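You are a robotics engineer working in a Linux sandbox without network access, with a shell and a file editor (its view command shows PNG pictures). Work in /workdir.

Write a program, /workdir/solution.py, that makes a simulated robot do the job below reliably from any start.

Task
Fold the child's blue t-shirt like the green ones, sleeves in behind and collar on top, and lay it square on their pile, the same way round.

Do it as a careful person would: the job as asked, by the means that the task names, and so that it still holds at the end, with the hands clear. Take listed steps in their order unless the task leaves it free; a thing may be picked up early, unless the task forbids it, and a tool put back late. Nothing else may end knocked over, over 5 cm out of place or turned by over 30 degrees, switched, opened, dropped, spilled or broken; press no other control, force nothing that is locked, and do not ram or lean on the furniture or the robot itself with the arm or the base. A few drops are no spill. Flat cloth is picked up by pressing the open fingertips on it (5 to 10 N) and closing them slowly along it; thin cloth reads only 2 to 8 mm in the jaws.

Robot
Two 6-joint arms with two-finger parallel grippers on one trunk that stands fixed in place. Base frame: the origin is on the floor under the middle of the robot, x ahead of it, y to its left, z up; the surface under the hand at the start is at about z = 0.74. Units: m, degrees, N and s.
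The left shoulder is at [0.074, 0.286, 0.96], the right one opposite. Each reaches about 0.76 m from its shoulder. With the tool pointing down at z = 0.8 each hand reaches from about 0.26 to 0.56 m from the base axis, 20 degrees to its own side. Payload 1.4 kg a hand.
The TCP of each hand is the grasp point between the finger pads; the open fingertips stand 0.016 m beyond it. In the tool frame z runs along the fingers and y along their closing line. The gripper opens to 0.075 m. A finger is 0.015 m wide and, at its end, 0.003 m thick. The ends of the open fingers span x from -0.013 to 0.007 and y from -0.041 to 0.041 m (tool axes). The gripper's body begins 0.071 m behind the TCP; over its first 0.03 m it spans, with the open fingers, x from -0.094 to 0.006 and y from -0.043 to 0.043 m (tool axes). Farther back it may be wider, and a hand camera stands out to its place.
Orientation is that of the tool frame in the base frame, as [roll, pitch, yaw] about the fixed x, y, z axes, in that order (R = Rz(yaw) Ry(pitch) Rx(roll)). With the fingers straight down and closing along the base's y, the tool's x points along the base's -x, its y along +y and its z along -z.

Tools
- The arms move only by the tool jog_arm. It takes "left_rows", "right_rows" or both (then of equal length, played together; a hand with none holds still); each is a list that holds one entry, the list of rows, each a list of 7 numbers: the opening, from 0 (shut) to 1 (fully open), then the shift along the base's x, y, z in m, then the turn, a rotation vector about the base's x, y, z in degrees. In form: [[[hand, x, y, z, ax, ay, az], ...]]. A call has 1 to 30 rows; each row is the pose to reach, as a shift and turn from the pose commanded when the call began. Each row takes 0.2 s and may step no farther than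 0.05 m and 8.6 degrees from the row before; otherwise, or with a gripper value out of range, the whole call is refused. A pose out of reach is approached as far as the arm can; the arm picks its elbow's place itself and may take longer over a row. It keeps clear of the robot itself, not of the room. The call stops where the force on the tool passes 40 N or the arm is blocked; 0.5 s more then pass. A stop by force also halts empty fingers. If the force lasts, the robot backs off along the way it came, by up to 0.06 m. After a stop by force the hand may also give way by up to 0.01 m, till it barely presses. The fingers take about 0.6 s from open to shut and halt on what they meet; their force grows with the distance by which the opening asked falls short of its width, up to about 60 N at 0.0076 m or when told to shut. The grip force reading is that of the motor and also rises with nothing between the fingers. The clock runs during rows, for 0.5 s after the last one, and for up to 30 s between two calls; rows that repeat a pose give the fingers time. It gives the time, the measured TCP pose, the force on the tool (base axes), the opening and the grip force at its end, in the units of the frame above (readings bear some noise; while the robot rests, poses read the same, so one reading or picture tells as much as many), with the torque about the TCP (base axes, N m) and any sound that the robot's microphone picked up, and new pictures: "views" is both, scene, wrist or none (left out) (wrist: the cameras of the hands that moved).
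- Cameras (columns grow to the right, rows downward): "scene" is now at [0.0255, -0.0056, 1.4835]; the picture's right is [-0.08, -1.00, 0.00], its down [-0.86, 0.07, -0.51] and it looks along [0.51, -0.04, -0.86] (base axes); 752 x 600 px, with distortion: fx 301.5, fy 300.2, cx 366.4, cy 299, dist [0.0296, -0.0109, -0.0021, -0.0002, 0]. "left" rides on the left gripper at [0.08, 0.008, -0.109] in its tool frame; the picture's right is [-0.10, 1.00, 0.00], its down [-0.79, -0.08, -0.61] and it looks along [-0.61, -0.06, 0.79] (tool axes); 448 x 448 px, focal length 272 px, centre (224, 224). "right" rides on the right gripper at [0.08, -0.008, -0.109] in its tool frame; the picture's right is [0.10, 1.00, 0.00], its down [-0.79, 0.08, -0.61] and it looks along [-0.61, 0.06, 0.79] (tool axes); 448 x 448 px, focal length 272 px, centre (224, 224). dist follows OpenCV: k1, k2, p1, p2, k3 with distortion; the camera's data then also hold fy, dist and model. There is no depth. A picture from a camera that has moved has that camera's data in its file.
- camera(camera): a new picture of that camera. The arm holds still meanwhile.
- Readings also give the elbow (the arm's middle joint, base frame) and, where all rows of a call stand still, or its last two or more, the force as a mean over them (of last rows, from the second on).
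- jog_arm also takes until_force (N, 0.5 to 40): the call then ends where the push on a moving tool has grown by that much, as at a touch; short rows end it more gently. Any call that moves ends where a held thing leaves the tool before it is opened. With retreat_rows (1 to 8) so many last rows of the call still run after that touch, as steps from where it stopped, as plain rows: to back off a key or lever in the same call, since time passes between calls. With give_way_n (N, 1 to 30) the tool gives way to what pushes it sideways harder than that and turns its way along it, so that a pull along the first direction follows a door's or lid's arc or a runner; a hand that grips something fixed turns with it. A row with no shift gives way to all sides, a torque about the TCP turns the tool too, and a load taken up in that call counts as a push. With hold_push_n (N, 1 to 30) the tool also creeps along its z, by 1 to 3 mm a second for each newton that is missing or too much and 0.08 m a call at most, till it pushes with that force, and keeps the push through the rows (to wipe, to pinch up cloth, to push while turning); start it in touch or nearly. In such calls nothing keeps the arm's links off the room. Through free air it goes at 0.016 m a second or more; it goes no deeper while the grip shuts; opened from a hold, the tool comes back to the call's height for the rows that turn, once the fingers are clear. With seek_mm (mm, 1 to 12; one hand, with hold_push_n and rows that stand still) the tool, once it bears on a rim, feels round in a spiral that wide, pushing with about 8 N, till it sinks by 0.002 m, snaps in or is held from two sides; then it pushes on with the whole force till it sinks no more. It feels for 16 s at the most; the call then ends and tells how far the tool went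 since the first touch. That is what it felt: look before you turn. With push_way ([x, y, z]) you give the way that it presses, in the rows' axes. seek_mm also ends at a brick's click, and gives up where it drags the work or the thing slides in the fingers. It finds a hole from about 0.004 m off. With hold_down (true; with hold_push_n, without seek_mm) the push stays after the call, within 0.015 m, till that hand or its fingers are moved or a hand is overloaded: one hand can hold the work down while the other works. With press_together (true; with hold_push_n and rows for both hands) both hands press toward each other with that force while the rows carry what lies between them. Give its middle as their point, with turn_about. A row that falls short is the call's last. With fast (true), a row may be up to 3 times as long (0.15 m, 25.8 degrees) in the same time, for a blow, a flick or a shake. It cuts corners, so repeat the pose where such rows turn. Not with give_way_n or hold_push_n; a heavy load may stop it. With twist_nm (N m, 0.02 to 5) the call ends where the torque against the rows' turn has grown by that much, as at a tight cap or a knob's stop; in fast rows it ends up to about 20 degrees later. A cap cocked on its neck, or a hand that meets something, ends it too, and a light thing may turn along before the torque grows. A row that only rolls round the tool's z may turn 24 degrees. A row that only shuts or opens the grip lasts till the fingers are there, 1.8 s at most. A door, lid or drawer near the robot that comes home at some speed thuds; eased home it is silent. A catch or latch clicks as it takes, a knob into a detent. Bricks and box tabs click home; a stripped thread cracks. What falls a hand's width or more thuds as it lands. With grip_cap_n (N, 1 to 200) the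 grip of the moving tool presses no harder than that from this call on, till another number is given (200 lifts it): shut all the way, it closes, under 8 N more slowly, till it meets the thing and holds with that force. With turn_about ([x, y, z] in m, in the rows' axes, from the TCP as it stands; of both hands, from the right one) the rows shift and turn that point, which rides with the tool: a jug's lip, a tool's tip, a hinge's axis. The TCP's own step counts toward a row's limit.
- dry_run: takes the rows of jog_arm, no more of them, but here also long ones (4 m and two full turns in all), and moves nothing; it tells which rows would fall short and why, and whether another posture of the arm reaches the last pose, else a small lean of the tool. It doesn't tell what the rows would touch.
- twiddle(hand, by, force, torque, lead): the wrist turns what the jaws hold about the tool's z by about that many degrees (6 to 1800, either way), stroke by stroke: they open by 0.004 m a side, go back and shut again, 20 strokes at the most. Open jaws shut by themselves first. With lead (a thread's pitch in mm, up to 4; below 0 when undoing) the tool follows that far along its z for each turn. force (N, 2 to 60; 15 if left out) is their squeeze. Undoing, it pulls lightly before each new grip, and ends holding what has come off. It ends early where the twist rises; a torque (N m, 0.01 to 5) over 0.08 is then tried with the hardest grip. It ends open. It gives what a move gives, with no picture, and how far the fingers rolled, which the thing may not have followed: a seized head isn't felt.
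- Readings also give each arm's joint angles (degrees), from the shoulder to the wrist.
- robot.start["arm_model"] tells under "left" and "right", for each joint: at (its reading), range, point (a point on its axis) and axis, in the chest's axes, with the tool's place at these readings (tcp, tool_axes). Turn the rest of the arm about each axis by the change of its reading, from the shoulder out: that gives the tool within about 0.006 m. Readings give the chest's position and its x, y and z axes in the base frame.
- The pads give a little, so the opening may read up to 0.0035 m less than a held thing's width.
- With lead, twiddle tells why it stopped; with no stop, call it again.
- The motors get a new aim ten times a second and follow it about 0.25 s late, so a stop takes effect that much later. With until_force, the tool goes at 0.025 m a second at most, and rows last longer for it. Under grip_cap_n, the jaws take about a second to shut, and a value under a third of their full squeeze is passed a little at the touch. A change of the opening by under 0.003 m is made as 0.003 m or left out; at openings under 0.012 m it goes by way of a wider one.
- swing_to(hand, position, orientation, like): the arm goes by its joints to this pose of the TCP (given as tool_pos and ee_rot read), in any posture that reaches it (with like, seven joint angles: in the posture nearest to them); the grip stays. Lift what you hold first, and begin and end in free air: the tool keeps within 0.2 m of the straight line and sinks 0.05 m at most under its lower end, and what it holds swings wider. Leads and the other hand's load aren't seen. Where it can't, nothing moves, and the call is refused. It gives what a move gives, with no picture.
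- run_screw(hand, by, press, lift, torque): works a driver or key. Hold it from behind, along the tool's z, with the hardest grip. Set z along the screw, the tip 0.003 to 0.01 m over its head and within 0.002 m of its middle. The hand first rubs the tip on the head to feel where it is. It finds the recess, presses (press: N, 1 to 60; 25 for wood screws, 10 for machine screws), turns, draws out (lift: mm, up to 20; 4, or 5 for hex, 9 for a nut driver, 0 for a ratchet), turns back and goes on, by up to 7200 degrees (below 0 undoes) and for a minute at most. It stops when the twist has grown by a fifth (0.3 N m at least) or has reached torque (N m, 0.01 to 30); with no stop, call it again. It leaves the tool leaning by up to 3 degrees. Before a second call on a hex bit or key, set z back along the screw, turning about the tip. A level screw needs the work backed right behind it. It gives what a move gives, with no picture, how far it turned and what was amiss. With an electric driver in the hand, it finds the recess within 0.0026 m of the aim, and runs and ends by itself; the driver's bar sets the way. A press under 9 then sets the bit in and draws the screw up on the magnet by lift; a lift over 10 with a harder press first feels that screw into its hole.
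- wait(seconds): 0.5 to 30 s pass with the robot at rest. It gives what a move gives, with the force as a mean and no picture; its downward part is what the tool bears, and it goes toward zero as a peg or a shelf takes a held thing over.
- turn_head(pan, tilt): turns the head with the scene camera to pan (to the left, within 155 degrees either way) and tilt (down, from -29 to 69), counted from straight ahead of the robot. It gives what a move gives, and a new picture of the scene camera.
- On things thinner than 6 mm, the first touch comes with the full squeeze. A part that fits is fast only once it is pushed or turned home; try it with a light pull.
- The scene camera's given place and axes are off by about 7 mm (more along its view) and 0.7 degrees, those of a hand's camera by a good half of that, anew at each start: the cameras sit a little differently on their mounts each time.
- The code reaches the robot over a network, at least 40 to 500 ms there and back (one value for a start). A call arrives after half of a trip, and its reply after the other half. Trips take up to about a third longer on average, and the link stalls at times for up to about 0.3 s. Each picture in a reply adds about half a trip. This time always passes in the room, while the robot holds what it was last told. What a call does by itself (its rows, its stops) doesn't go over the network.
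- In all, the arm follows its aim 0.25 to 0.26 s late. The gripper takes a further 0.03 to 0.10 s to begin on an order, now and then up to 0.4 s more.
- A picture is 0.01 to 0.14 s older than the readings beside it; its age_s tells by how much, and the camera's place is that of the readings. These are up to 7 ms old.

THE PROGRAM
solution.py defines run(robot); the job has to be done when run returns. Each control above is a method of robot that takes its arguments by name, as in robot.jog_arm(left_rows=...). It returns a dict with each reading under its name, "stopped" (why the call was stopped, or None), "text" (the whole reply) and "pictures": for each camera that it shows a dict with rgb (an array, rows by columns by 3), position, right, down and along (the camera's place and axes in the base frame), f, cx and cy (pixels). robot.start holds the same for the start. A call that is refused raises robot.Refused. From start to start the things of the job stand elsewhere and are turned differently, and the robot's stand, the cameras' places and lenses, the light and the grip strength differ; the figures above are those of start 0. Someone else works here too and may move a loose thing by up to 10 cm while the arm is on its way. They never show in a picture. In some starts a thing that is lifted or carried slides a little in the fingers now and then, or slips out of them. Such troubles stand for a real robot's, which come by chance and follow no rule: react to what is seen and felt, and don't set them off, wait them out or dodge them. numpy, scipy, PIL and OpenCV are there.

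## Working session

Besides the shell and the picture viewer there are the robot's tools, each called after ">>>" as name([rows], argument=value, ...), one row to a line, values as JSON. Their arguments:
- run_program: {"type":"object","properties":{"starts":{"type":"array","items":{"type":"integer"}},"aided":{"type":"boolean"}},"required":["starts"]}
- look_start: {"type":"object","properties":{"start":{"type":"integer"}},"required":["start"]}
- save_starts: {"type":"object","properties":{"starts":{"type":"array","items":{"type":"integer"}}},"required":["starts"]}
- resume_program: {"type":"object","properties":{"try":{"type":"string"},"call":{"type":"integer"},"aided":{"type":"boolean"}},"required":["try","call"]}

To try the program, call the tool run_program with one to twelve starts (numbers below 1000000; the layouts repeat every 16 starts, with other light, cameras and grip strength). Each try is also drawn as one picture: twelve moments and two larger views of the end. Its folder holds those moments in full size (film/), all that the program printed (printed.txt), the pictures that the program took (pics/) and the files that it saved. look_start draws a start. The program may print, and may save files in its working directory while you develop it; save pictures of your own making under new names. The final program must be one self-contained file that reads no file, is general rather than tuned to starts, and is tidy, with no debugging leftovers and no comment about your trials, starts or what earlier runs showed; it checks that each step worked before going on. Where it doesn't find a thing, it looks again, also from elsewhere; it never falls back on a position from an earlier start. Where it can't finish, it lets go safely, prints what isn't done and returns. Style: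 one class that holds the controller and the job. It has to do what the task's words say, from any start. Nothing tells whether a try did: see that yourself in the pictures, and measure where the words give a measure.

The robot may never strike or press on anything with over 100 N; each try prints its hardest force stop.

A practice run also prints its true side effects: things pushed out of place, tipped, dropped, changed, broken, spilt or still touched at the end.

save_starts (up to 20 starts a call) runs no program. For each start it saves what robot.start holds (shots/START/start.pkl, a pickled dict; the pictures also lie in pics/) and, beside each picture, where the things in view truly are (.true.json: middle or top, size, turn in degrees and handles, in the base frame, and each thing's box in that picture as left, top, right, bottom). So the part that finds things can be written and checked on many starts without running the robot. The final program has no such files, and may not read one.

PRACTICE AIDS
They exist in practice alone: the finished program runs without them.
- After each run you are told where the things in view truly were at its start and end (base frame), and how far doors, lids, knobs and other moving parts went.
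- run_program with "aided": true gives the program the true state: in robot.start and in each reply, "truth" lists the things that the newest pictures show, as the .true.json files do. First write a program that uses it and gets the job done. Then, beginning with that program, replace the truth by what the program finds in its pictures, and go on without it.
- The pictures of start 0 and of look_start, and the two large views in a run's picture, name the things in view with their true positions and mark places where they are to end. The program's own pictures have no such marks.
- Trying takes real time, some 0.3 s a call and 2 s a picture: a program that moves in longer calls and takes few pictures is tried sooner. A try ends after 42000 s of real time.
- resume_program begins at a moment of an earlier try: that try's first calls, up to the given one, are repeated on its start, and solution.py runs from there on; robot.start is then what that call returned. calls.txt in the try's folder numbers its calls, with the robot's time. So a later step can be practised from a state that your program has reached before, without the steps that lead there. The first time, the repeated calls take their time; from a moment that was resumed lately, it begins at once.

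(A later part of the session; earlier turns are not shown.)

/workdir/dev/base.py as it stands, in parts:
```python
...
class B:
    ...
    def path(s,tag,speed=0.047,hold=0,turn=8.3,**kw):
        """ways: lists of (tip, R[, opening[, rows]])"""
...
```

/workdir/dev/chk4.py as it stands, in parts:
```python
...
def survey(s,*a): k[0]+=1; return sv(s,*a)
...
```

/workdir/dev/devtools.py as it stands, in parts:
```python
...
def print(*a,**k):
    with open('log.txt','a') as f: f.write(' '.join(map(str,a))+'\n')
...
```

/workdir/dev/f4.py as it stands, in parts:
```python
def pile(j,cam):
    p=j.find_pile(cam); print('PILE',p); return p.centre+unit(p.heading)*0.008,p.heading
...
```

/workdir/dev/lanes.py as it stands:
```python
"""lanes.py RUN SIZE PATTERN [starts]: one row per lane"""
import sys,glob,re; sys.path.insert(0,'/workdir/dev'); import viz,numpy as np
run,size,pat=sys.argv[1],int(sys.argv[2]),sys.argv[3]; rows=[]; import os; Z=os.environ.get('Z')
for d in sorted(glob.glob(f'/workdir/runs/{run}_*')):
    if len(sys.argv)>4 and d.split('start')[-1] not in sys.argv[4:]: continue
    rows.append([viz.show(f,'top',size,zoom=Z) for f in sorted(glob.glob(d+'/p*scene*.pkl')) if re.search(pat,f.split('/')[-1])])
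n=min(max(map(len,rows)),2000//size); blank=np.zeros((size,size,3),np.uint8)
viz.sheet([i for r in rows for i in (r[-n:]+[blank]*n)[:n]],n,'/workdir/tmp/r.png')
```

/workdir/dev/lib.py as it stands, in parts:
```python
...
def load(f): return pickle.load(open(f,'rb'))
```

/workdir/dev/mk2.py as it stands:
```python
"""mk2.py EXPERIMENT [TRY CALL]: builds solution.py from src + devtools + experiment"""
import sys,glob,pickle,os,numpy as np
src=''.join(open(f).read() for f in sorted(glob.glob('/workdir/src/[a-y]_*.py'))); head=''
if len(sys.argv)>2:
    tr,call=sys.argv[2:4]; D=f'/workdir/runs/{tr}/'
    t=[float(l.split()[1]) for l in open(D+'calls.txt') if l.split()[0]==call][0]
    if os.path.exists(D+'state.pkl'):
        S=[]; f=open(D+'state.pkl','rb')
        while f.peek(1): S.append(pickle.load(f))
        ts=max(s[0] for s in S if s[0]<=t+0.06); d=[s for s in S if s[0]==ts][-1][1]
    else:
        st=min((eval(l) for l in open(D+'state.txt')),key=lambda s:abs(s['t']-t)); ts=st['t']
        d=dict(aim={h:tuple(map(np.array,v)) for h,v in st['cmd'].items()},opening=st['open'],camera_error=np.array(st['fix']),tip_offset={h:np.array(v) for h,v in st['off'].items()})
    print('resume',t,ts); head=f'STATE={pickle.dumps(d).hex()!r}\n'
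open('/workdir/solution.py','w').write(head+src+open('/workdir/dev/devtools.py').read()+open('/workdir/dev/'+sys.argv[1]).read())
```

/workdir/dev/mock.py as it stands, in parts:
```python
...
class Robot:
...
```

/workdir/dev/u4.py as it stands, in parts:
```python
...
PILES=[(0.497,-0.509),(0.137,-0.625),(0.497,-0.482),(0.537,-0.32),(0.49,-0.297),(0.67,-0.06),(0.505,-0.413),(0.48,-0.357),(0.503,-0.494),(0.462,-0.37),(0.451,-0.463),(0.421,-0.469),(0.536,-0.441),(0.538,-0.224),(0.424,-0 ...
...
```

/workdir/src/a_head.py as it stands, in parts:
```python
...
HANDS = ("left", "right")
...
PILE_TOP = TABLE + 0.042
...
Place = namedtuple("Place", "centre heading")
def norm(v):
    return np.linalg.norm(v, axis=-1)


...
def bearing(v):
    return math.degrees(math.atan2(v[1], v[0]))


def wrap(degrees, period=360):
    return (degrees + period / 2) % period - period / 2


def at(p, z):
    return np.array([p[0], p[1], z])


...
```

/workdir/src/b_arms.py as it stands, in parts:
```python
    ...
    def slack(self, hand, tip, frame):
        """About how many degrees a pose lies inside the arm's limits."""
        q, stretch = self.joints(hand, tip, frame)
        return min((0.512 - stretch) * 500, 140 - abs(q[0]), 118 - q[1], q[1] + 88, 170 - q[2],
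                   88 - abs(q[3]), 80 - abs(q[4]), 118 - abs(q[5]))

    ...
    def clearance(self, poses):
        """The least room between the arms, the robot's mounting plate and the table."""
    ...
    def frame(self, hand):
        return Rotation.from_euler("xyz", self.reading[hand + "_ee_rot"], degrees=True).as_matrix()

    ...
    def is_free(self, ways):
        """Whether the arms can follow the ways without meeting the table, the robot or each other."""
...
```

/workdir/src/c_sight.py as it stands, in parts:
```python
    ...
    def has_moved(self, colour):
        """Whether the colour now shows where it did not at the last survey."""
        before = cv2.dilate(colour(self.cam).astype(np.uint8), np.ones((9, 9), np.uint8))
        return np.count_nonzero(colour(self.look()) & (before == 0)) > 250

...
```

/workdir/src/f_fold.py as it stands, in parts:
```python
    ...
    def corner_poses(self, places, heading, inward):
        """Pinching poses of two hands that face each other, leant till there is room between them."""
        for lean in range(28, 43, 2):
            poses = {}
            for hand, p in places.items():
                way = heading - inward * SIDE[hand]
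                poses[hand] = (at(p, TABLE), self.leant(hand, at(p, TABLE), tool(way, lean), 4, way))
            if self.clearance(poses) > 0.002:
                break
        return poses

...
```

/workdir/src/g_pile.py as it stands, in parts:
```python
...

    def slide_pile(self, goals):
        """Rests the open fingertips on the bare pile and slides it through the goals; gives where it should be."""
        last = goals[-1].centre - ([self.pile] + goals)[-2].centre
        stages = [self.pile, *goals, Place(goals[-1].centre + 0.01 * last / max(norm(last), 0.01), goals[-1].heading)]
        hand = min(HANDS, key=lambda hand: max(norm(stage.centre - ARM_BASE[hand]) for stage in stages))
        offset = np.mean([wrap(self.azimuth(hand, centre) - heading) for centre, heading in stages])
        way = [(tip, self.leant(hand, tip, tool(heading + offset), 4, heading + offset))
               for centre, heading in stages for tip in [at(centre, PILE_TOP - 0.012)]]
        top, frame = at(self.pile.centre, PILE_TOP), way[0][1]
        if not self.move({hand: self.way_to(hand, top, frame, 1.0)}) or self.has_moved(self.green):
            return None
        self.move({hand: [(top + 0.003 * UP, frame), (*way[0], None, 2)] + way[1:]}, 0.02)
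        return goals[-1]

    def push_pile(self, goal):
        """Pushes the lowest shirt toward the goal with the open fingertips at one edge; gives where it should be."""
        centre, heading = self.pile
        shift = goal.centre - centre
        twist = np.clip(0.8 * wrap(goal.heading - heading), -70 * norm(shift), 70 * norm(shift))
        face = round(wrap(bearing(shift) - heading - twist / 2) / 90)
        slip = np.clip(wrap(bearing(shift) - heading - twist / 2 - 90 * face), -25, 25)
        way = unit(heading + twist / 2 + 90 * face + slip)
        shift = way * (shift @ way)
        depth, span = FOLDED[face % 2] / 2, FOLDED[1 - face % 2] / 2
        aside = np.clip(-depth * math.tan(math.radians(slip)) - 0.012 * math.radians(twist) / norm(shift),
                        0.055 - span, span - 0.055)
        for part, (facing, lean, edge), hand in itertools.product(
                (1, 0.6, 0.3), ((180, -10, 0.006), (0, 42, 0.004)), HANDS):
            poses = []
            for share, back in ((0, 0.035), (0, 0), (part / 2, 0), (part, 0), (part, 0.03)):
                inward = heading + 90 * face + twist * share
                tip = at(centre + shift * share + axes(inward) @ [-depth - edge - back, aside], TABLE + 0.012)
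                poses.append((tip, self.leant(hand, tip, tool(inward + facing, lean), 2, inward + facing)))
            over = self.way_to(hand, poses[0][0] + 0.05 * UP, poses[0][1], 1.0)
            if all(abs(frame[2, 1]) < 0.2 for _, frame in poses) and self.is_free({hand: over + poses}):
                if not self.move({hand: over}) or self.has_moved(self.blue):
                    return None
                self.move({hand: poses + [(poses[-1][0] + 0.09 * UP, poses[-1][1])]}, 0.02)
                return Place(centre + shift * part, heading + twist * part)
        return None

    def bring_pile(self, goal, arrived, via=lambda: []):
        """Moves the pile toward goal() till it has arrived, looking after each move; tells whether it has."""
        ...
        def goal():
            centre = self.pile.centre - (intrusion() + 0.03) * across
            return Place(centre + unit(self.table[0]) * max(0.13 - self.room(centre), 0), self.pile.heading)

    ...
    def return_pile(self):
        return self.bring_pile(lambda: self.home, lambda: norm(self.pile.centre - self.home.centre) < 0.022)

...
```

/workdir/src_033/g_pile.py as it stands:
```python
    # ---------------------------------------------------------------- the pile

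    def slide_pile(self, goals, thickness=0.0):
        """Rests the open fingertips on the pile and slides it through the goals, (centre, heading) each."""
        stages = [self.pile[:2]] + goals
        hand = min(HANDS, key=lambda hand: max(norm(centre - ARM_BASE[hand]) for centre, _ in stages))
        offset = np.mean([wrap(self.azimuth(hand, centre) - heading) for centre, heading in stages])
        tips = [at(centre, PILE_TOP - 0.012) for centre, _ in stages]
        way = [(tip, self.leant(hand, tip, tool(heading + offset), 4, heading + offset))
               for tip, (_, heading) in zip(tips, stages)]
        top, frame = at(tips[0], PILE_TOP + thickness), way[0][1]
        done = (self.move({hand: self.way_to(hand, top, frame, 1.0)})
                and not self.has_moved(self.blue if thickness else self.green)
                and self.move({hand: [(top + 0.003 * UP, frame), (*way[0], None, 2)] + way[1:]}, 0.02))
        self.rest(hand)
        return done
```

```bash
cd /workdir; sed -i '/^    x=\[t for t in/d; /^    k=int(np.random.default_rng/d' dev/u4.py; python dev/mk2.py u4.py; R=/workdir/runs/034_start47; python dev/chk4.py 15 "$R/p001*" "$R/p008*" "$R/p009*" "$R/p011*" "$R/p014*" "$R/p017*" "$R/p017*" "$R/p021*" "$R/p023*" "$R/p025*" "$R/p028*" "$R/p030*" "$R/p032*" "$R/p034*" 2>&1 | grep -v "^tighten\|calibrate" | tail -50
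cat > dev/chk5.py <<'E'
import sys,pickle,glob; sys.path.insert(0,'/workdir/dev'); import mock,numpy as np
m=mock.load(); pic=pickle.load(open('/workdir/runs/034_start47/p034_scene_home.pkl','rb'))
H=[-76,0,-81,-96,-93,0,-108,-86,-92,-86,-85,-88,-117,-66,-77,-72]
S=m.ShirtFolder; S.has_moved=lambda s,c:False; S.find_pile=lambda s,c,e=None:e; S.green=lambda s,c:np.zeros((600,752))
for lay in range(16):
  if lay in(1,5): continue
  for st in((0.33,0.04,-8),(0.39,-0.02,8)):
    r=mock.Robot(0,lambda s,c:pic); j=S(r); j.survey(); j.table=(0,0.2); j.pile=m.Place(np.array(st[:2]),st[2]); j.home=m.Place(np.array(m.PILES[lay]),H[lay]+90); L=[]
    pp=j.push_pile
    def push(g): x=pp(g); L.append(x and (x.centre.round(2).tolist(),round(x.heading))); return x
    j.push_pile=push; print(lay,j.return_pile(),round(j.pile.heading-j.home.heading),L)
E
python dev/chk5.py
```

```text
FOLD_OVER [array([ 0.691, -0.135]), array([ 0.69 , -0.032]), 0.22547124262021784] True
pinch<fold_over t=147.8 w=5 |r [ 0.66 -0.12  0.76] e[0 0 0] F[ 0 -1  0] w37.5
pinch<fold_over t=150.7 w=5 |r [ 0.645 -0.125  0.727] e[0 0 0] F[ 0 -1  0] w4.0
fold_over<g t=152.8 w=5 |r [ 0.66  -0.032  0.753] e[0 0 0] F[ 0 -1  0] w4.0
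let_go<fold_over t=158.1 w=5 |r [ 0.2  -0.55  0.98] e[0 0 0] F[ 0 -1  0] w16.5
FOLD_OVER [array([ 0.66, -0.12]), array([ 0.66 , -0.032]), 0.22547124262021784] True
FOLD_SIDES  (331, 2)
pinch<fold_collar t=162.8 w=5 |l [0.297 0.107 0.858] e[0 0 0] F[0 0 0] w41.2 |r [ 0.296 -0.115  0.858] e[0 0 0] F[ 0 -1  0] w41.2
pinch<fold_collar t=164.5 w=5 |l [0.31  0.046 0.76 ] e[0 0 0] F[0 0 0] w41.2 |r [ 0.309 -0.056  0.76 ] e[0 0 0] F[ 0 -1  0] w41.2
pinch<fold_collar t=167.4 w=5 |l [0.303 0.053 0.737] e[0 0 0] F[0 0 0] w4.0 |r [ 0.302 -0.062  0.737] e[0 0 0] F[ 0 -1  0] w4.0
fold_collar<g t=169.3 w=5 |l [0.414 0.058 0.89 ] e[0 0 0] F[0 0 0] w4.0 |r [ 0.424 -0.047  0.89 ] e[0 0 0] F[ 0 -1  0] w4.0
fold_collar<g t=172.4 w=5 |l [0.716 0.075 0.775] e[0 0 0] F[0 0 0] w4.0 |r [ 0.726 -0.03   0.775] e[0 0 0] F[ 0 -1  0] w4.0
let_go<fold_collar t=178.3 w=5 |l [0.2  0.55 0.98] e[0 0 0] F[0 0 0] w22.5 |r [ 0.2  -0.55  0.98] e[0 0 0] F[ 0 -1  0] w22.5
FOLD_COLLAR  5.185106885860733
FIND_PILE  Place(centre=array([ 0.492, -0.466]), heading=np.float64(17.86200035684007))
MEASURE  (Place(centre=array([0.632, 0.011]), heading=np.float64(8.763801574707031)), array([0.22, 0.18]), np.float64(0.8357240590
slide_pile<g t=181.8 w=5 |r [ 0.492 -0.466  0.802] e[0 0 0] F[ 0 -1  0] w75.0
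slide_pile<g t=188.5 w=5 |r [ 0.372 -0.039  0.77 ] e[0 0 0] F[ 0 -1  0] w75.0
slide_pile<g t=189.6 w=5 |r [ 0.369 -0.02   0.77 ] e[0 0 0] F[ 0 -1  0] w75.0
SLIDE_PILE [[Place(centre=array([ 0.407, -0.267]), heading=np.float64(8.763801574707031)), Place(centre=array([ 0.37, -0.03]), hea
FIND_PILE  Place(centre=array([ 0.401, -0.027]), heading=np.float64(7.978011411617842))
slide_pile<g t=197.4 w=5 |r [ 0.401 -0.027  0.802] e[0 0 0] F[ 0 -1  0] w75.0
slide_pile<g t=199.3 w=5 |r [ 0.36 -0.03  0.77] e[0 0 0] F[ 0 -1  0] w75.0
SLIDE_PILE [[Place(centre=array([ 0.37, -0.03]), heading=np.float64(8.763801574707031))]] Place(centre=array([ 0.37, -0.03]), head
FIND_PILE  Place(centre=array([ 0.398, -0.026]), heading=np.float64(12.77941261249154))
push_pile<g t=207.5 w=5 |l [ 0.555 -0.014  0.822] e[0 0 0] F[0 0 0] w75.0
push_pile<g t=211.2 w=5 |l [ 0.522 -0.024  0.842] e[0 0 0] F[0 0 0] w75.0
PUSH_PILE [Place(centre=array([ 0.37, -0.03]), heading=np.float64(8.763801574707031))] Place(centre=array([ 0.37, -0.03]), heading
FIND_PILE  Place(centre=array([ 0.496, -0.461]), heading=np.float64(17.499497845922804))
push_pile<g t=218.2 w=5 |r [ 0.537 -0.59   0.822] e[0 0 0] F[ 0 -1  0] w75.0
push_pile<g t=224.9 w=5 |r [ 0.392 -0.143  0.752] e[0 0 0] F[ 0 -1  0] w75.0
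push_pile<g t=226.8 w=5 |r [ 0.394 -0.158  0.842] e[0 0 0] F[ 0 -1  0] w75.0
PUSH_PILE [Place(centre=array([ 0.37, -0.03]), heading=np.float64(8.763801574707031))] Place(centre=array([ 0.37, -0.03]), heading
FIND_PILE  Place(centre=array([ 0.496, -0.461]), heading=np.float64(17.492610700415327))
push_pile<g t=232.8 w=6 |r [ 0.537 -0.59   0.822] e[0 0 0] F[ 0 -1  0] w75.0
push_pile<g t=239.5 w=6 |r [ 0.392 -0.143  0.752] e[0 0 0] F[ 0 -1  0] w75.0
push_pile<g t=241.4 w=6 |r [ 0.394 -0.158  0.842] e[0 0 0] F[ 0 -1  0] w75.0
PUSH_PILE [Place(centre=array([ 0.37, -0.03]), heading=np.float64(8.763801574707031))] Place(centre=array([ 0.37, -0.03]), heading
FIND_PILE  Place(centre=array([ 0.496, -0.461]), heading=np.float64(17.497926102877557))
push_pile<g t=247.4 w=6 |r [ 0.537 -0.59   0.822] e[0 0 0] F[ 0 -1  0] w75.0
push_pile<g t=254.1 w=6 |r [ 0.392 -0.143  0.752] e[0 0 0] F[ 0 -1  0] w75.0
push_pile<g t=256.0 w=6 |r [ 0.394 -0.158  0.842] e[0 0 0] F[ 0 -1  0] w75.0
PUSH_PILE [Place(centre=array([ 0.37, -0.03]), heading=np.float64(8.763801574707031))] Place(centre=array([ 0.37, -0.03]), heading
FIND_PILE  Place(centre=array([ 0.496, -0.461]), heading=np.float64(17.46824763518427))
FETCH_PILE  False
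STACK  False
FIND_PILE  Place(centre=array([ 0.496, -0.46 ]), heading=np.float64(18.420457566695347))
RETURN_PILE  True
UNDONE ['the shirt is not on the pile'] Place(centre=array([ 0.496, -0.46 ]), heading=np.float64(18.420457566695347)) Place(centre
 ok 259.09999999999997
0 True -4 [([0.5, -0.51], 10)]
0 True -1 [([0.5, -0.51], 13)]
2 True -3 [([0.5, -0.48], 6)]
2 True 0 [([0.5, -0.48], 9)]
3 False 0 [([0.45, -0.35], -6), None, None, None, None, None]
3 True 3 [([0.54, -0.32], -3)]
4 False -1 [([0.45, -0.31], -4), None, None, None, None, None]
4 True 2 [([0.49, -0.3], -1)]
6 False 2 [([0.44, -0.43], -16), None, None, None, None, None]
6 True 5 [([0.5, -0.41], -13)]
7 True -2 [([0.48, -0.36], 2)]
7 True 1 [([0.48, -0.36], 5)]
8 True -1 [([0.5, -0.49], -3)]
8 True 2 [([0.5, -0.49], 0)]
9 True -2 [([0.46, -0.37], 2)]
9 True 1 [([0.46, -0.37], 5)]
10 True -3 [([0.45, -0.46], 2)]
10 True 1 [([0.45, -0.46], 6)]
11 True -2 [([0.42, -0.47], 0)]
11 True 1 [([0.42, -0.47], 3)]
12 False 4 [([0.41, -0.46], -23), None, None, None, None, None]
12 True 7 [([0.54, -0.44], -20)]
13 True -5 [([0.49, -0.25], 16), ([0.54, -0.22], 19)]
13 True -3 [([0.54, -0.22], 21)]
14 True -4 [([0.42, -0.46], 9)]
14 True -1 [([0.42, -0.46], 12)]
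15 True -5 [([0.5, -0.47], 13)]
15 True -2 [([0.5, -0.47], 16)]
```

```bash
cd /workdir; python - <<'E'
p='src/g_pile.py'; s=open(p).read()
s=s.replace('''        shift = goal.centre - centre
        twist = np.clip(0.8 * wrap(goal.heading - heading), -70 * norm(shift), 70 * norm(shift))
        face = round(wrap(bearing(shift) - heading - twist / 2) / 90)
        slip = np.clip(wrap(bearing(shift) - heading - twist / 2 - 90 * face), -25, 25)
''','''        shift, wanted = goal.centre - centre, wrap(goal.heading - heading)
        face = round(wrap(bearing(shift) - heading) / 90)
        slant = wrap(bearing(shift) - heading - 90 * face)
        twist = np.clip(np.clip(0.8 * wanted, 2 * (slant - 27), 2 * (slant + 27)), wanted - 16, wanted + 16)
        twist = np.clip(twist, -70 * norm(shift), 70 * norm(shift))
        slip = np.clip(slant - twist / 2, -27, 27)
''')
s=s.replace('''                return Place(centre + shift * part, heading + twist * part)
        return None
''','''                return Place(centre + shift * part, heading + twist * part)
        return self.slide_pile([Place(goal.centre, heading)], 0.025)
''')
s=s.replace('''    def slide_pile(self, goals):
        """Rests the open fingertips on the bare pile and''','''    def slide_pile(self, goals, cover=0.0):
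        """Rests the open fingertips on the pile and''')
s=s.replace("at(centre, PILE_TOP - 0.012)]]","at(centre, PILE_TOP - 0.012 + cover / 4)]]").replace("top, frame = at(self.pile.centre, PILE_TOP), way[0][1]","top, frame = at(self.pile.centre, PILE_TOP + cover), way[0][1]").replace("or self.has_moved(self.green):","or self.has_moved(self.blue if cover else self.green):")
open(p,'w').write(s)
E
python dev/mk2.py u4.py; python dev/chk5.py | awk 'NR%2==1'; python - <<'E'
import sys,glob; sys.path.insert(0,'/workdir/dev'); from lib import *
for gap in(0.10,0.12,0.14,0.16):
  for x in (0.27,0.33):
    P=j.corner_poses({'left':np.array([x,0.04+gap/2]),'right':np.array([x,0.04-gap/2])},-5,115); print(gap,x,round(j.clearance(P),3),[round(np.degrees(np.arccos(-P[h][1][2,2]))) for h in HANDS],[round(j.slack(h,*P[h])) for h in HANDS])
E
```

```text
0 True -4 [([0.5, -0.51], 10)]
2 True -3 [([0.5, -0.48], 6)]
3 True 16 [([0.52, -0.33], 10)]
4 True 8 [([0.49, -0.3], 5)]
6 True 14 [([0.5, -0.41], -4)]
7 True -2 [([0.48, -0.36], 2)]
8 True -1 [([0.5, -0.49], -3)]
9 True -2 [([0.46, -0.37], 2)]
10 True -3 [([0.45, -0.46], 2)]
11 True -2 [([0.42, -0.47], 0)]
12 True 16 [([0.49, -0.46], -11), ([0.54, -0.44], -11)]
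13 True -32 [([0.54, -0.22], -8)]
14 True -4 [([0.42, -0.46], 9)]
15 True -5 [([0.5, -0.47], 13)]
0.1 0.27 0.007 [36, 36] [29, 43]
0.1 0.33 0.007 [36, 36] [22, 46]
0.12 0.27 0.007 [30, 30] [31, 44]
0.12 0.33 0.007 [30, 30] [25, 49]
0.14 0.27 0.02 [28, 28] [30, 43]
0.14 0.33 0.02 [28, 28] [24, 48]
0.16 0.27 0.04 [28, 28] [28, 41]
0.16 0.33 0.04 [28, 28] [22, 47]
```

```bash
cd /workdir; sed -i 's/self.clearance(poses) > 0.002/self.clearance(poses) > 0.014/' src/f_fold.py; python - <<'E'
p='src/g_pile.py'; s=open(p).read()
s=s.replace("face = round(wrap(bearing(shift) - heading) / 90)","face = round(wrap(bearing(shift) - heading - wanted / 2) / 90)")
s=s.replace("return self.slide_pile([Place(goal.centre, heading)], 0.025)","return self.slide_pile([Place(goal.centre, goal.heading - np.clip(wanted, -15, 15))], 0.025)")
s=s.replace('''            if all(abs(frame[2, 1]) < 0.2 for _, frame in poses) and self.is_free({hand: over + poses}):''','''            if norm(shift) > 0.02 and self.is_free({hand: over + poses}):''')
s=s.replace('''        return self.bring_pile(lambda: self.home, lambda: norm(self.pile.centre - self.home.centre) < 0.022)''','''        return self.bring_pile(lambda: self.home, lambda: norm(self.pile.centre - self.home.centre) < 0.028
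                               and abs(wrap(self.pile.heading - self.home.heading)) < 23)''')
open(p,'w').write(s)
E
python dev/mk2.py u4.py; python dev/chk5.py | awk 'NR%2==1' | grep "^13\|^12\|^3 "
```

```text
3 True 16 [([0.52, -0.33], 10)]
12 True 16 [([0.49, -0.46], -11), ([0.54, -0.44], -11)]
13 True -5 [([0.5, -0.25], 16), ([0.54, -0.22], 19)]
```

>>> run_program(starts=[48,50,51,52,54,55,56,57,58,59,60,61], aided=true)

```text
start 48: the program ran to its end; ended at 226 s after 100 calls; force stops 0; side effects: none; picture: runs/035_start48/film.png
truly, at the start (base frame, m): blue t-shirt middle [0.461, -0.023, 0.766], its own corners (two of the hem, then the upper outer ends) [[0.478, -0.031, 0.741], [0.449, 0.029, 0.741], [0.431, 0.067, 0.745], [0.52, -0.102, 0.741]], the middle of its top edge [0.471, 0.092, 0.741], 24% lying open; folded green t-shirt middle [0.497, -0.509, 0.771], turned -76.0 degrees; folded green t-shirt middle [0.496, -0.5, 0.75], turned -78.0 degrees
truly, at the end (base frame, m): blue t-shirt middle [0.5, -0.013, 0.745], its own corners (two of the hem, then the upper outer ends) [[0.728, -0.127, 0.742], [0.709, 0.146, 0.749], [0.352, 0.163, 0.755], [0.433, -0.194, 0.741]], the middle of its top edge [0.302, -0.023, 0.742], 89% lying open; folded green t-shirt middle [0.497, -0.509, 0.771], turned -76.0 degrees; folded green t-shirt middle [0.496, -0.5, 0.75], turned -78.0 degrees

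start 50: the program ran to its end; ended at 264 s after 101 calls; force stops 0; side effects: none; picture: runs/035_start50/film.png
truly, at the start (base frame, m): blue t-shirt middle [0.554, -0.13, 0.766], its own corners (two of the hem, then the upper outer ends) [[0.568, -0.143, 0.741], [0.559, -0.077, 0.741], [0.553, -0.035, 0.745], [0.586, -0.224, 0.741]], the middle of its top edge [0.599, -0.024, 0.741], 24% lying open; folded green t-shirt middle [0.497, -0.482, 0.771], turned -81.0 degrees; folded green t-shirt middle [0.497, -0.474, 0.75], turned -84.0 degrees
truly, at the end (base frame, m): blue t-shirt middle [0.545, 0.022, 0.747], its own corners (two of the hem, then the upper outer ends) [[0.462, -0.196, 0.742], [0.722, -0.126, 0.749], [0.73, 0.179, 0.744], [0.298, 0.057, 0.748]], the middle of its top edge [0.487, 0.162, 0.742], 74% lying open; folded green t-shirt middle [0.497, -0.482, 0.771], turned -81.0 degrees; folded green t-shirt middle [0.497, -0.474, 0.75], turned -84.0 degrees

start 51: the program ran to its end; ended at 263 s after 118 calls; force stops 0; side effects: none; picture: runs/035_start51/film.png
truly, at the start (base frame, m): blue t-shirt middle [0.488, 0.094, 0.766], its own corners (two of the hem, then the upper outer ends) [[0.507, 0.095, 0.741], [0.452, 0.134, 0.741], [0.418, 0.158, 0.745], [0.579, 0.054, 0.741]], the middle of its top edge [0.441, 0.199, 0.741], 24% lying open; folded green t-shirt middle [0.537, -0.32, 0.771], turned -96.0 degrees; folded green t-shirt middle [0.536, -0.322, 0.75], turned -98.0 degrees
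truly, at the end (base frame, m): blue t-shirt middle [0.525, -0.327, 0.786], its own corners (two of the hem, then the upper outer ends) [[0.631, -0.199, 0.742], [0.609, -0.463, 0.742], [0.492, -0.293, 0.786], [0.537, -0.214, 0.786]], the middle of its top edge [0.631, -0.371, 0.781], 34% lying open; folded green t-shirt middle [0.514, -0.317, 0.771], turned -96.0 degrees

start 52: the program ran to its end; ended at 415 s after 158 calls; force stops 0; side effects: guest pile was pushed out of place; picture: runs/035_start52/film.png
truly, at the start (base frame, m): blue t-shirt middle [0.497, 0.095, 0.766], its own corners (two of the hem, then the upper outer ends) [[0.516, 0.095, 0.741], [0.462, 0.136, 0.741], [0.429, 0.161, 0.745], [0.586, 0.051, 0.741]], the middle of its top edge [0.453, 0.201, 0.741], 24% lying open; folded green t-shirt middle [0.49, -0.297, 0.771], turned -93.0 degrees; folded green t-shirt middle [0.488, -0.296, 0.75], turned -96.0 degrees
truly, at the end (base frame, m): blue t-shirt middle [0.679, 0.085, 0.752], its own corners (two of the hem, then the upper outer ends) [[0.841, 0.098, 0.75], [0.713, -0.003, 0.749], [0.636, 0.021, 0.749], [0.695, 0.096, 0.745]], the middle of its top edge [0.754, 0.006, 0.742], 32% lying open

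start 54: the program ran to its end; ended at 364 s after 147 calls; force stops 0; side effects: none; picture: runs/035_start54/film.png
truly, at the start (base frame, m): blue t-shirt middle [0.497, -0.086, 0.766], its own corners (two of the hem, then the upper outer ends) [[0.516, -0.085, 0.741], [0.461, -0.046, 0.741], [0.427, -0.022, 0.745], [0.588, -0.126, 0.741]], the middle of its top edge [0.45, 0.019, 0.741], 24% lying open; folded green t-shirt middle [0.505, -0.413, 0.771], turned -108.0 degrees; folded green t-shirt middle [0.503, -0.409, 0.75], turned -110.0 degrees
truly, at the end (base frame, m): blue t-shirt middle [0.495, -0.404, 0.794], its own corners (two of the hem, then the upper outer ends) [[0.597, -0.416, 0.786], [0.55, -0.439, 0.787], [0.547, -0.413, 0.794], [0.488, -0.402, 0.788]], the middle of its top edge [0.596, -0.454, 0.786], 29% lying open; folded green t-shirt middle [0.494, -0.4, 0.771], turned -122.0 degrees; folded green t-shirt middle [0.493, -0.392, 0.75], turned -124.0 degrees

start 55: the program ran to its end; ended at 288 s after 121 calls; force stops 0; side effects: none; picture: runs/035_start55/film.png
truly, at the start (base frame, m): blue t-shirt middle [0.445, -0.035, 0.766], its own corners (two of the hem, then the upper outer ends) [[0.462, -0.044, 0.741], [0.435, 0.018, 0.741], [0.417, 0.056, 0.745], [0.503, -0.116, 0.741]], the middle of its top edge [0.458, 0.079, 0.741], 24% lying open; folded green t-shirt middle [0.48, -0.357, 0.771], turned -86.0 degrees; folded green t-shirt middle [0.481, -0.352, 0.75], turned -89.0 degrees
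truly, at the end (base frame, m): blue t-shirt middle [0.468, -0.344, 0.794], its own corners (two of the hem, then the upper outer ends) [[0.556, -0.351, 0.79], [0.575, -0.362, 0.789], [0.472, -0.378, 0.787], [0.419, -0.307, 0.786]], the middle of its top edge [0.562, -0.311, 0.793], 29% lying open; folded green t-shirt middle [0.459, -0.351, 0.771], turned -85.0 degrees; folded green t-shirt middle [0.461, -0.346, 0.75], turned -87.0 degrees

start 56: the program ran to its end; ended at 259 s after 115 calls; force stops 0; side effects: none; picture: runs/035_start56/film.png
truly, at the start (base frame, m): blue t-shirt middle [0.513, -0.131, 0.766], its own corners (two of the hem, then the upper outer ends) [[0.531, -0.136, 0.741], [0.491, -0.083, 0.741], [0.465, -0.049, 0.745], [0.588, -0.196, 0.741]], the middle of its top edge [0.499, -0.017, 0.741], 24% lying open; folded green t-shirt middle [0.503, -0.494, 0.771], turned -92.0 degrees; folded green t-shirt middle [0.501, -0.493, 0.75], turned -94.0 degrees
truly, at the end (base frame, m): blue t-shirt middle [0.492, -0.493, 0.794], its own corners (two of the hem, then the upper outer ends) [[0.577, -0.498, 0.796], [0.576, -0.521, 0.791], [0.487, -0.537, 0.791], [0.502, -0.539, 0.803]], the middle of its top edge [0.593, -0.508, 0.79], 28% lying open; folded green t-shirt middle [0.496, -0.491, 0.771], turned -98.0 degrees; folded green t-shirt middle [0.496, -0.495, 0.75], turned -100.0 degrees

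start 57: the program ran to its end; ended at 220 s after 90 calls; force stops 0; side effects: none; picture: runs/035_start57/film.png
truly, at the start (base frame, m): blue t-shirt middle [0.454, -0.022, 0.766], its own corners (two of the hem, then the upper outer ends) [[0.472, -0.027, 0.741], [0.432, 0.027, 0.741], [0.407, 0.06, 0.745], [0.527, -0.089, 0.741]], the middle of its top edge [0.442, 0.092, 0.741], 24% lying open; folded green t-shirt middle [0.462, -0.37, 0.771], turned -86.0 degrees; folded green t-shirt middle [0.462, -0.365, 0.75], turned -89.0 degrees
truly, at the end (base frame, m): blue t-shirt middle [0.638, 0.038, 0.753], its own corners (two of the hem, then the upper outer ends) [[0.751, 0.101, 0.742], [0.752, -0.043, 0.742], [0.593, 0.033, 0.753], [0.613, 0.028, 0.755]], the middle of its top edge [0.683, 0.031, 0.787], 34% lying open; folded green t-shirt middle [0.462, -0.37, 0.771], turned -86.0 degrees; folded green t-shirt middle [0.462, -0.365, 0.75], turned -89.0 degrees

start 58: the program ran to its end; ended at 252 s after 111 calls; force stops 0; side effects: none; picture: runs/035_start58/film.png
truly, at the start (base frame, m): blue t-shirt middle [0.413, -0.151, 0.766], its own corners (two of the hem, then the upper outer ends) [[0.43, -0.157, 0.741], [0.395, -0.1, 0.741], [0.373, -0.065, 0.745], [0.48, -0.224, 0.741]], the middle of its top edge [0.41, -0.036, 0.741], 24% lying open; folded green t-shirt middle [0.451, -0.463, 0.771], turned -85.0 degrees; folded green t-shirt middle [0.451, -0.457, 0.75], turned -87.0 degrees
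truly, at the end (base frame, m): blue t-shirt middle [0.459, -0.456, 0.794], its own corners (two of the hem, then the upper outer ends) [[0.535, -0.435, 0.795], [0.546, -0.489, 0.793], [0.47, -0.495, 0.786], [0.399, -0.405, 0.793]], the middle of its top edge [0.56, -0.434, 0.788], 29% lying open; folded green t-shirt middle [0.451, -0.454, 0.771], turned -82.0 degrees; folded green t-shirt middle [0.453, -0.447, 0.75], turned -85.0 degrees

start 59: the program ran to its end; ended at 244 s after 111 calls; force stops 0; side effects: none; picture: runs/035_start59/film.png
truly, at the start (base frame, m): blue t-shirt middle [0.527, -0.16, 0.766], its own corners (two of the hem, then the upper outer ends) [[0.546, -0.164, 0.741], [0.504, -0.112, 0.741], [0.478, -0.079, 0.745], [0.603, -0.224, 0.741]], the middle of its top edge [0.511, -0.046, 0.741], 24% lying open; folded green t-shirt middle [0.421, -0.469, 0.771], turned -88.0 degrees; folded green t-shirt middle [0.419, -0.465, 0.75], turned -90.0 degrees
truly, at the end (base frame, m): blue t-shirt middle [0.48, 0.007, 0.748], its own corners (two of the hem, then the upper outer ends) [[0.676, 0.03, 0.752], [0.694, -0.045, 0.762], [0.385, 0.001, 0.764], [0.365, 0.049, 0.751]], the middle of its top edge [0.288, -0.024, 0.742], 52% lying open; folded green t-shirt middle [0.421, -0.469, 0.771], turned -88.0 degrees; folded green t-shirt middle [0.419, -0.465, 0.75], turned -90.0 degrees

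start 60: the program ran to its end; ended at 281 s after 119 calls; force stops 0; side effects: none; picture: runs/035_start60/film.png
truly, at the start (base frame, m): blue t-shirt middle [0.433, -0.046, 0.766], its own corners (two of the hem, then the upper outer ends) [[0.452, -0.049, 0.741], [0.407, 0.0, 0.741], [0.378, 0.031, 0.745], [0.513, -0.105, 0.741]], the middle of its top edge [0.409, 0.066, 0.741], 24% lying open; folded green t-shirt middle [0.536, -0.441, 0.771], turned -117.0 degrees; folded green t-shirt middle [0.534, -0.432, 0.75], turned -120.0 degrees
truly, at the end (base frame, m): blue t-shirt middle [0.538, -0.435, 0.795], its own corners (two of the hem, then the upper outer ends) [[0.664, -0.415, 0.782], [0.566, -0.487, 0.794], [0.565, -0.536, 0.787], [0.601, -0.405, 0.805]], the middle of its top edge [0.66, -0.449, 0.785], 31% lying open; folded green t-shirt middle [0.534, -0.443, 0.771], turned -113.0 degrees; folded green t-shirt middle [0.528, -0.431, 0.75], turned -111.0 degrees

start 61: the program ran to its end; ended at 293 s after 127 calls; force stops 0; side effects: none; picture: runs/035_start61/film.png
truly, at the start (base frame, m): blue t-shirt middle [0.436, 0.221, 0.766], its own corners (two of the hem, then the upper outer ends) [[0.451, 0.21, 0.741], [0.434, 0.275, 0.741], [0.423, 0.316, 0.745], [0.478, 0.132, 0.741]], the middle of its top edge [0.468, 0.332, 0.741], 24% lying open; folded green t-shirt middle [0.538, -0.224, 0.771], turned -66.0 degrees; folded green t-shirt middle [0.535, -0.222, 0.75], turned -69.0 degrees
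truly, at the end (base frame, m): blue t-shirt middle [0.515, -0.228, 0.795], its own corners (two of the hem, then the upper outer ends) [[0.61, -0.22, 0.788], [0.568, -0.216, 0.796], [0.506, -0.315, 0.801], [0.509, -0.168, 0.796]], the middle of its top edge [0.618, -0.219, 0.789], 26% lying open
```

```bash
cd /workdir; for d in runs/035_*; do echo == $d; grep -E "^(VARIANT|TURN_OVER|FIT_FLAT|FOLD_SIDES|FOLD_COLLAR|IS_NEAT|LIES|STACK|DRAW_ON|FETCH|RETURN|UNDONE|Traceback)" $d/log.txt | sed 's/np.float64//g; s/array//g; s/TURN_OVER  /T:/; s/Place(centre=//g; s/\(\.[0-9][0-9][0-9]\)[0-9]*/\1/g' | cut -c1-90 | tr '\n' ';'; echo; done; Z=0.52 python dev/lanes.py 035 250 'fold|work|stack' 51 52 54 55 56 57 58 59 60 61
```

```text
== runs/035_start48
VARIANT 0 (0.092, 0.085, 0) (1, False) table ((0.0), (0.187));T:None;T:laid;T:None;T:laid;T:laid;T:laid;T:laid;T:laid;RETURN_PILE  True;UNDONE ['the shirt is not folded, and not on the pile'] ([ 0.497, -0.509]), heading=(16.15;
== runs/035_start50
VARIANT 2 (0.102, 0.085, -0.03) (1, False) table ((0.0), (0.283));T:None;T:turned;T:laid;FIT_FLAT  (([0.319, 0.087]), -13.849, (0.94));T:None;T:laid;FIT_FLAT  (([ 0.315, -0.097]), 14.535, (0.882));T:None;T:None;T:None;RETURN_PILE  True;UNDONE ['the shirt is not folded, and not on the pile'] ([ 0.497, -0.488]), heading=(5.578;
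== runs/035_start51
VARIANT 3 (0.092, 0.093, 0) (1, False) table ((0.0), (0.285));T:None;T:turned;T:laid;FIT_FLAT  (([0.318, 0.043]), -5.028, (0.865));FOLD_SIDES  (340, 2);FOLD_COLLAR  -2.900;FETCH_PILE  True;DRAW_ON  True;STACK  True;LIES_SQUARE  False;RETURN_PILE  True;UNDONE ['the shirt does not lie neat and square on the pile'] ([ 0.519, -0.315]), heading=;
== runs/035_start52
VARIANT 4 (0.102, 0.093, -0.03) (1, False) table ((0.0), (0.288));T:None;T:turned;T:laid;FIT_FLAT  (([0.296, 0.002]), 0.650, (0.947));FOLD_SIDES  (442, 2);FOLD_COLLAR  0.607;FETCH_PILE  True;FETCH_PILE  False;STACK  False;RETURN_PILE  False;UNDONE ['the shirt is not on the pile', 'the pile is not back in its place'] ([0.508, 0.26;
== runs/035_start54
VARIANT 6 (0.092, 0.085, -0.03) (1, False) table ((0.0), (0.290));T:None;T:None;T:turned;T:laid;FIT_FLAT  (([ 0.361, -0.082]), 18.219, (0.82));T:None;T:laid;FIT_FLAT  (([ 0.288, -0.034]), 3.747, (0.945));FOLD_SIDES  (365, 2);FOLD_COLLAR  1.148;FETCH_PILE  True;DRAW_ON  True;STACK  True;IS_NEAT  True;LIES_SQUARE  True;RETURN_PILE  True;UNDONE [] ([ 0.503, -0.408]), heading=(-30.858)) ([ 0.511, -0.416]), heading=(-17.470));
== runs/035_start55
VARIANT 7 (0.102, 0.085, 0) (1, False) table ((0.0), (0.185));T:None;T:turned;T:laid;FIT_FLAT  (([0.285, 0.04 ]), -2.319, (0.93));FOLD_SIDES  (376, 2);FOLD_COLLAR  8.431;FETCH_PILE  True;DRAW_ON  True;STACK  True;IS_NEAT  False;LIES_SQUARE  False;RETURN_PILE  True;UNDONE ['the shirt does not lie neat and square on the pile'] ([ 0.464, -0.358]), heading=;
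== runs/035_start56
VARIANT 8 (0.092, 0.093, -0.03) (1, False) table ((0.0), (0.235));T:None;T:turned;T:laid;FIT_FLAT  (([0.289, 0.029]), -3.092, (1.0));FOLD_SIDES  (333, 2);FOLD_COLLAR  -1.190;FETCH_PILE  True;DRAW_ON  True;STACK  True;IS_NEAT  True;LIES_SQUARE  True;RETURN_PILE  True;UNDONE [] ([ 0.501, -0.505]), heading=(-8.256)) ([ 0.503, -0.492]), heading=(-5.380));
== runs/035_start57
VARIANT 9 (0.102, 0.093, 0) (1, False) table ((0.0), (0.189));T:None;T:turned;T:laid;FIT_FLAT  (([0.277, 0.063]), -7.798, (0.945));FOLD_SIDES  (412, 2);FOLD_COLLAR  0.183;STACK  False;RETURN_PILE  True;UNDONE ['the shirt is not on the pile'] ([ 0.461, -0.361]), heading=(2.093)) ([ 0.461, -0.;
== runs/035_start58
VARIANT 10 (0.097, 0.089, -0.015) (1, False) table ((-1.0), (0.188));T:None;T:turned;T:laid;FIT_FLAT  (([0.284, 0.004]), 2.043, (0.912));FOLD_SIDES  (334, 2);FOLD_COLLAR  4.697;FETCH_PILE  True;DRAW_ON  True;STACK  True;IS_NEAT  False;LIES_SQUARE  False;RETURN_PILE  True;UNDONE ['the shirt does not lie neat and square on the pile'] ([ 0.462, -0.468]), heading=;
== runs/035_start59
VARIANT 11 (0.097, 0.089, -0.015) (1, False) table ((-1.0), (0.237));T:None;T:turned;T:laid;FIT_FLAT  (([0.289, 0.005]), -1.277, (0.92));FOLD_SIDES  (356, 2);FOLD_COLLAR  None;FOLD_COLLAR  None;FOLD_COLLAR  None;RETURN_PILE  True;UNDONE ['the shirt is not folded, and not on the pile'] ([ 0.419, -0.465]), heading=(3.498;
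== runs/035_start60
VARIANT 12 (0.097, 0.089, -0.015) (1, True) table ((0.0), (0.231));T:None;T:turned;T:laid;FIT_FLAT  (([ 0.252, -0.03 ]), 9.151, (0.862));FOLD_SIDES  (357, 2);FOLD_COLLAR  None;FOLD_COLLAR  9.132;FETCH_PILE  True;DRAW_ON  True;STACK  True;IS_NEAT  False;LIES_SQUARE  False;RETURN_PILE  True;UNDONE ['the shirt does not lie neat and square on the pile'] ([ 0.534, -0.446]), heading=;
== runs/035_start61
VARIANT 13 (0.097, 0.089, -0.015) (1, True) table ((0.0), (0.239));T:None;T:turned;T:laid;FIT_FLAT  (([0.289, 0.03 ]), -2.380, (0.92));FOLD_SIDES  (427, 2);FOLD_COLLAR  -2.665;FETCH_PILE  True;DRAW_ON  True;STACK  True;IS_NEAT  True;LIES_SQUARE  True;RETURN_PILE  True;UNDONE [] ([ 0.525, -0.231]), heading=(10.642)) ([ 0.539, -0.223]), heading=(21.947));
```

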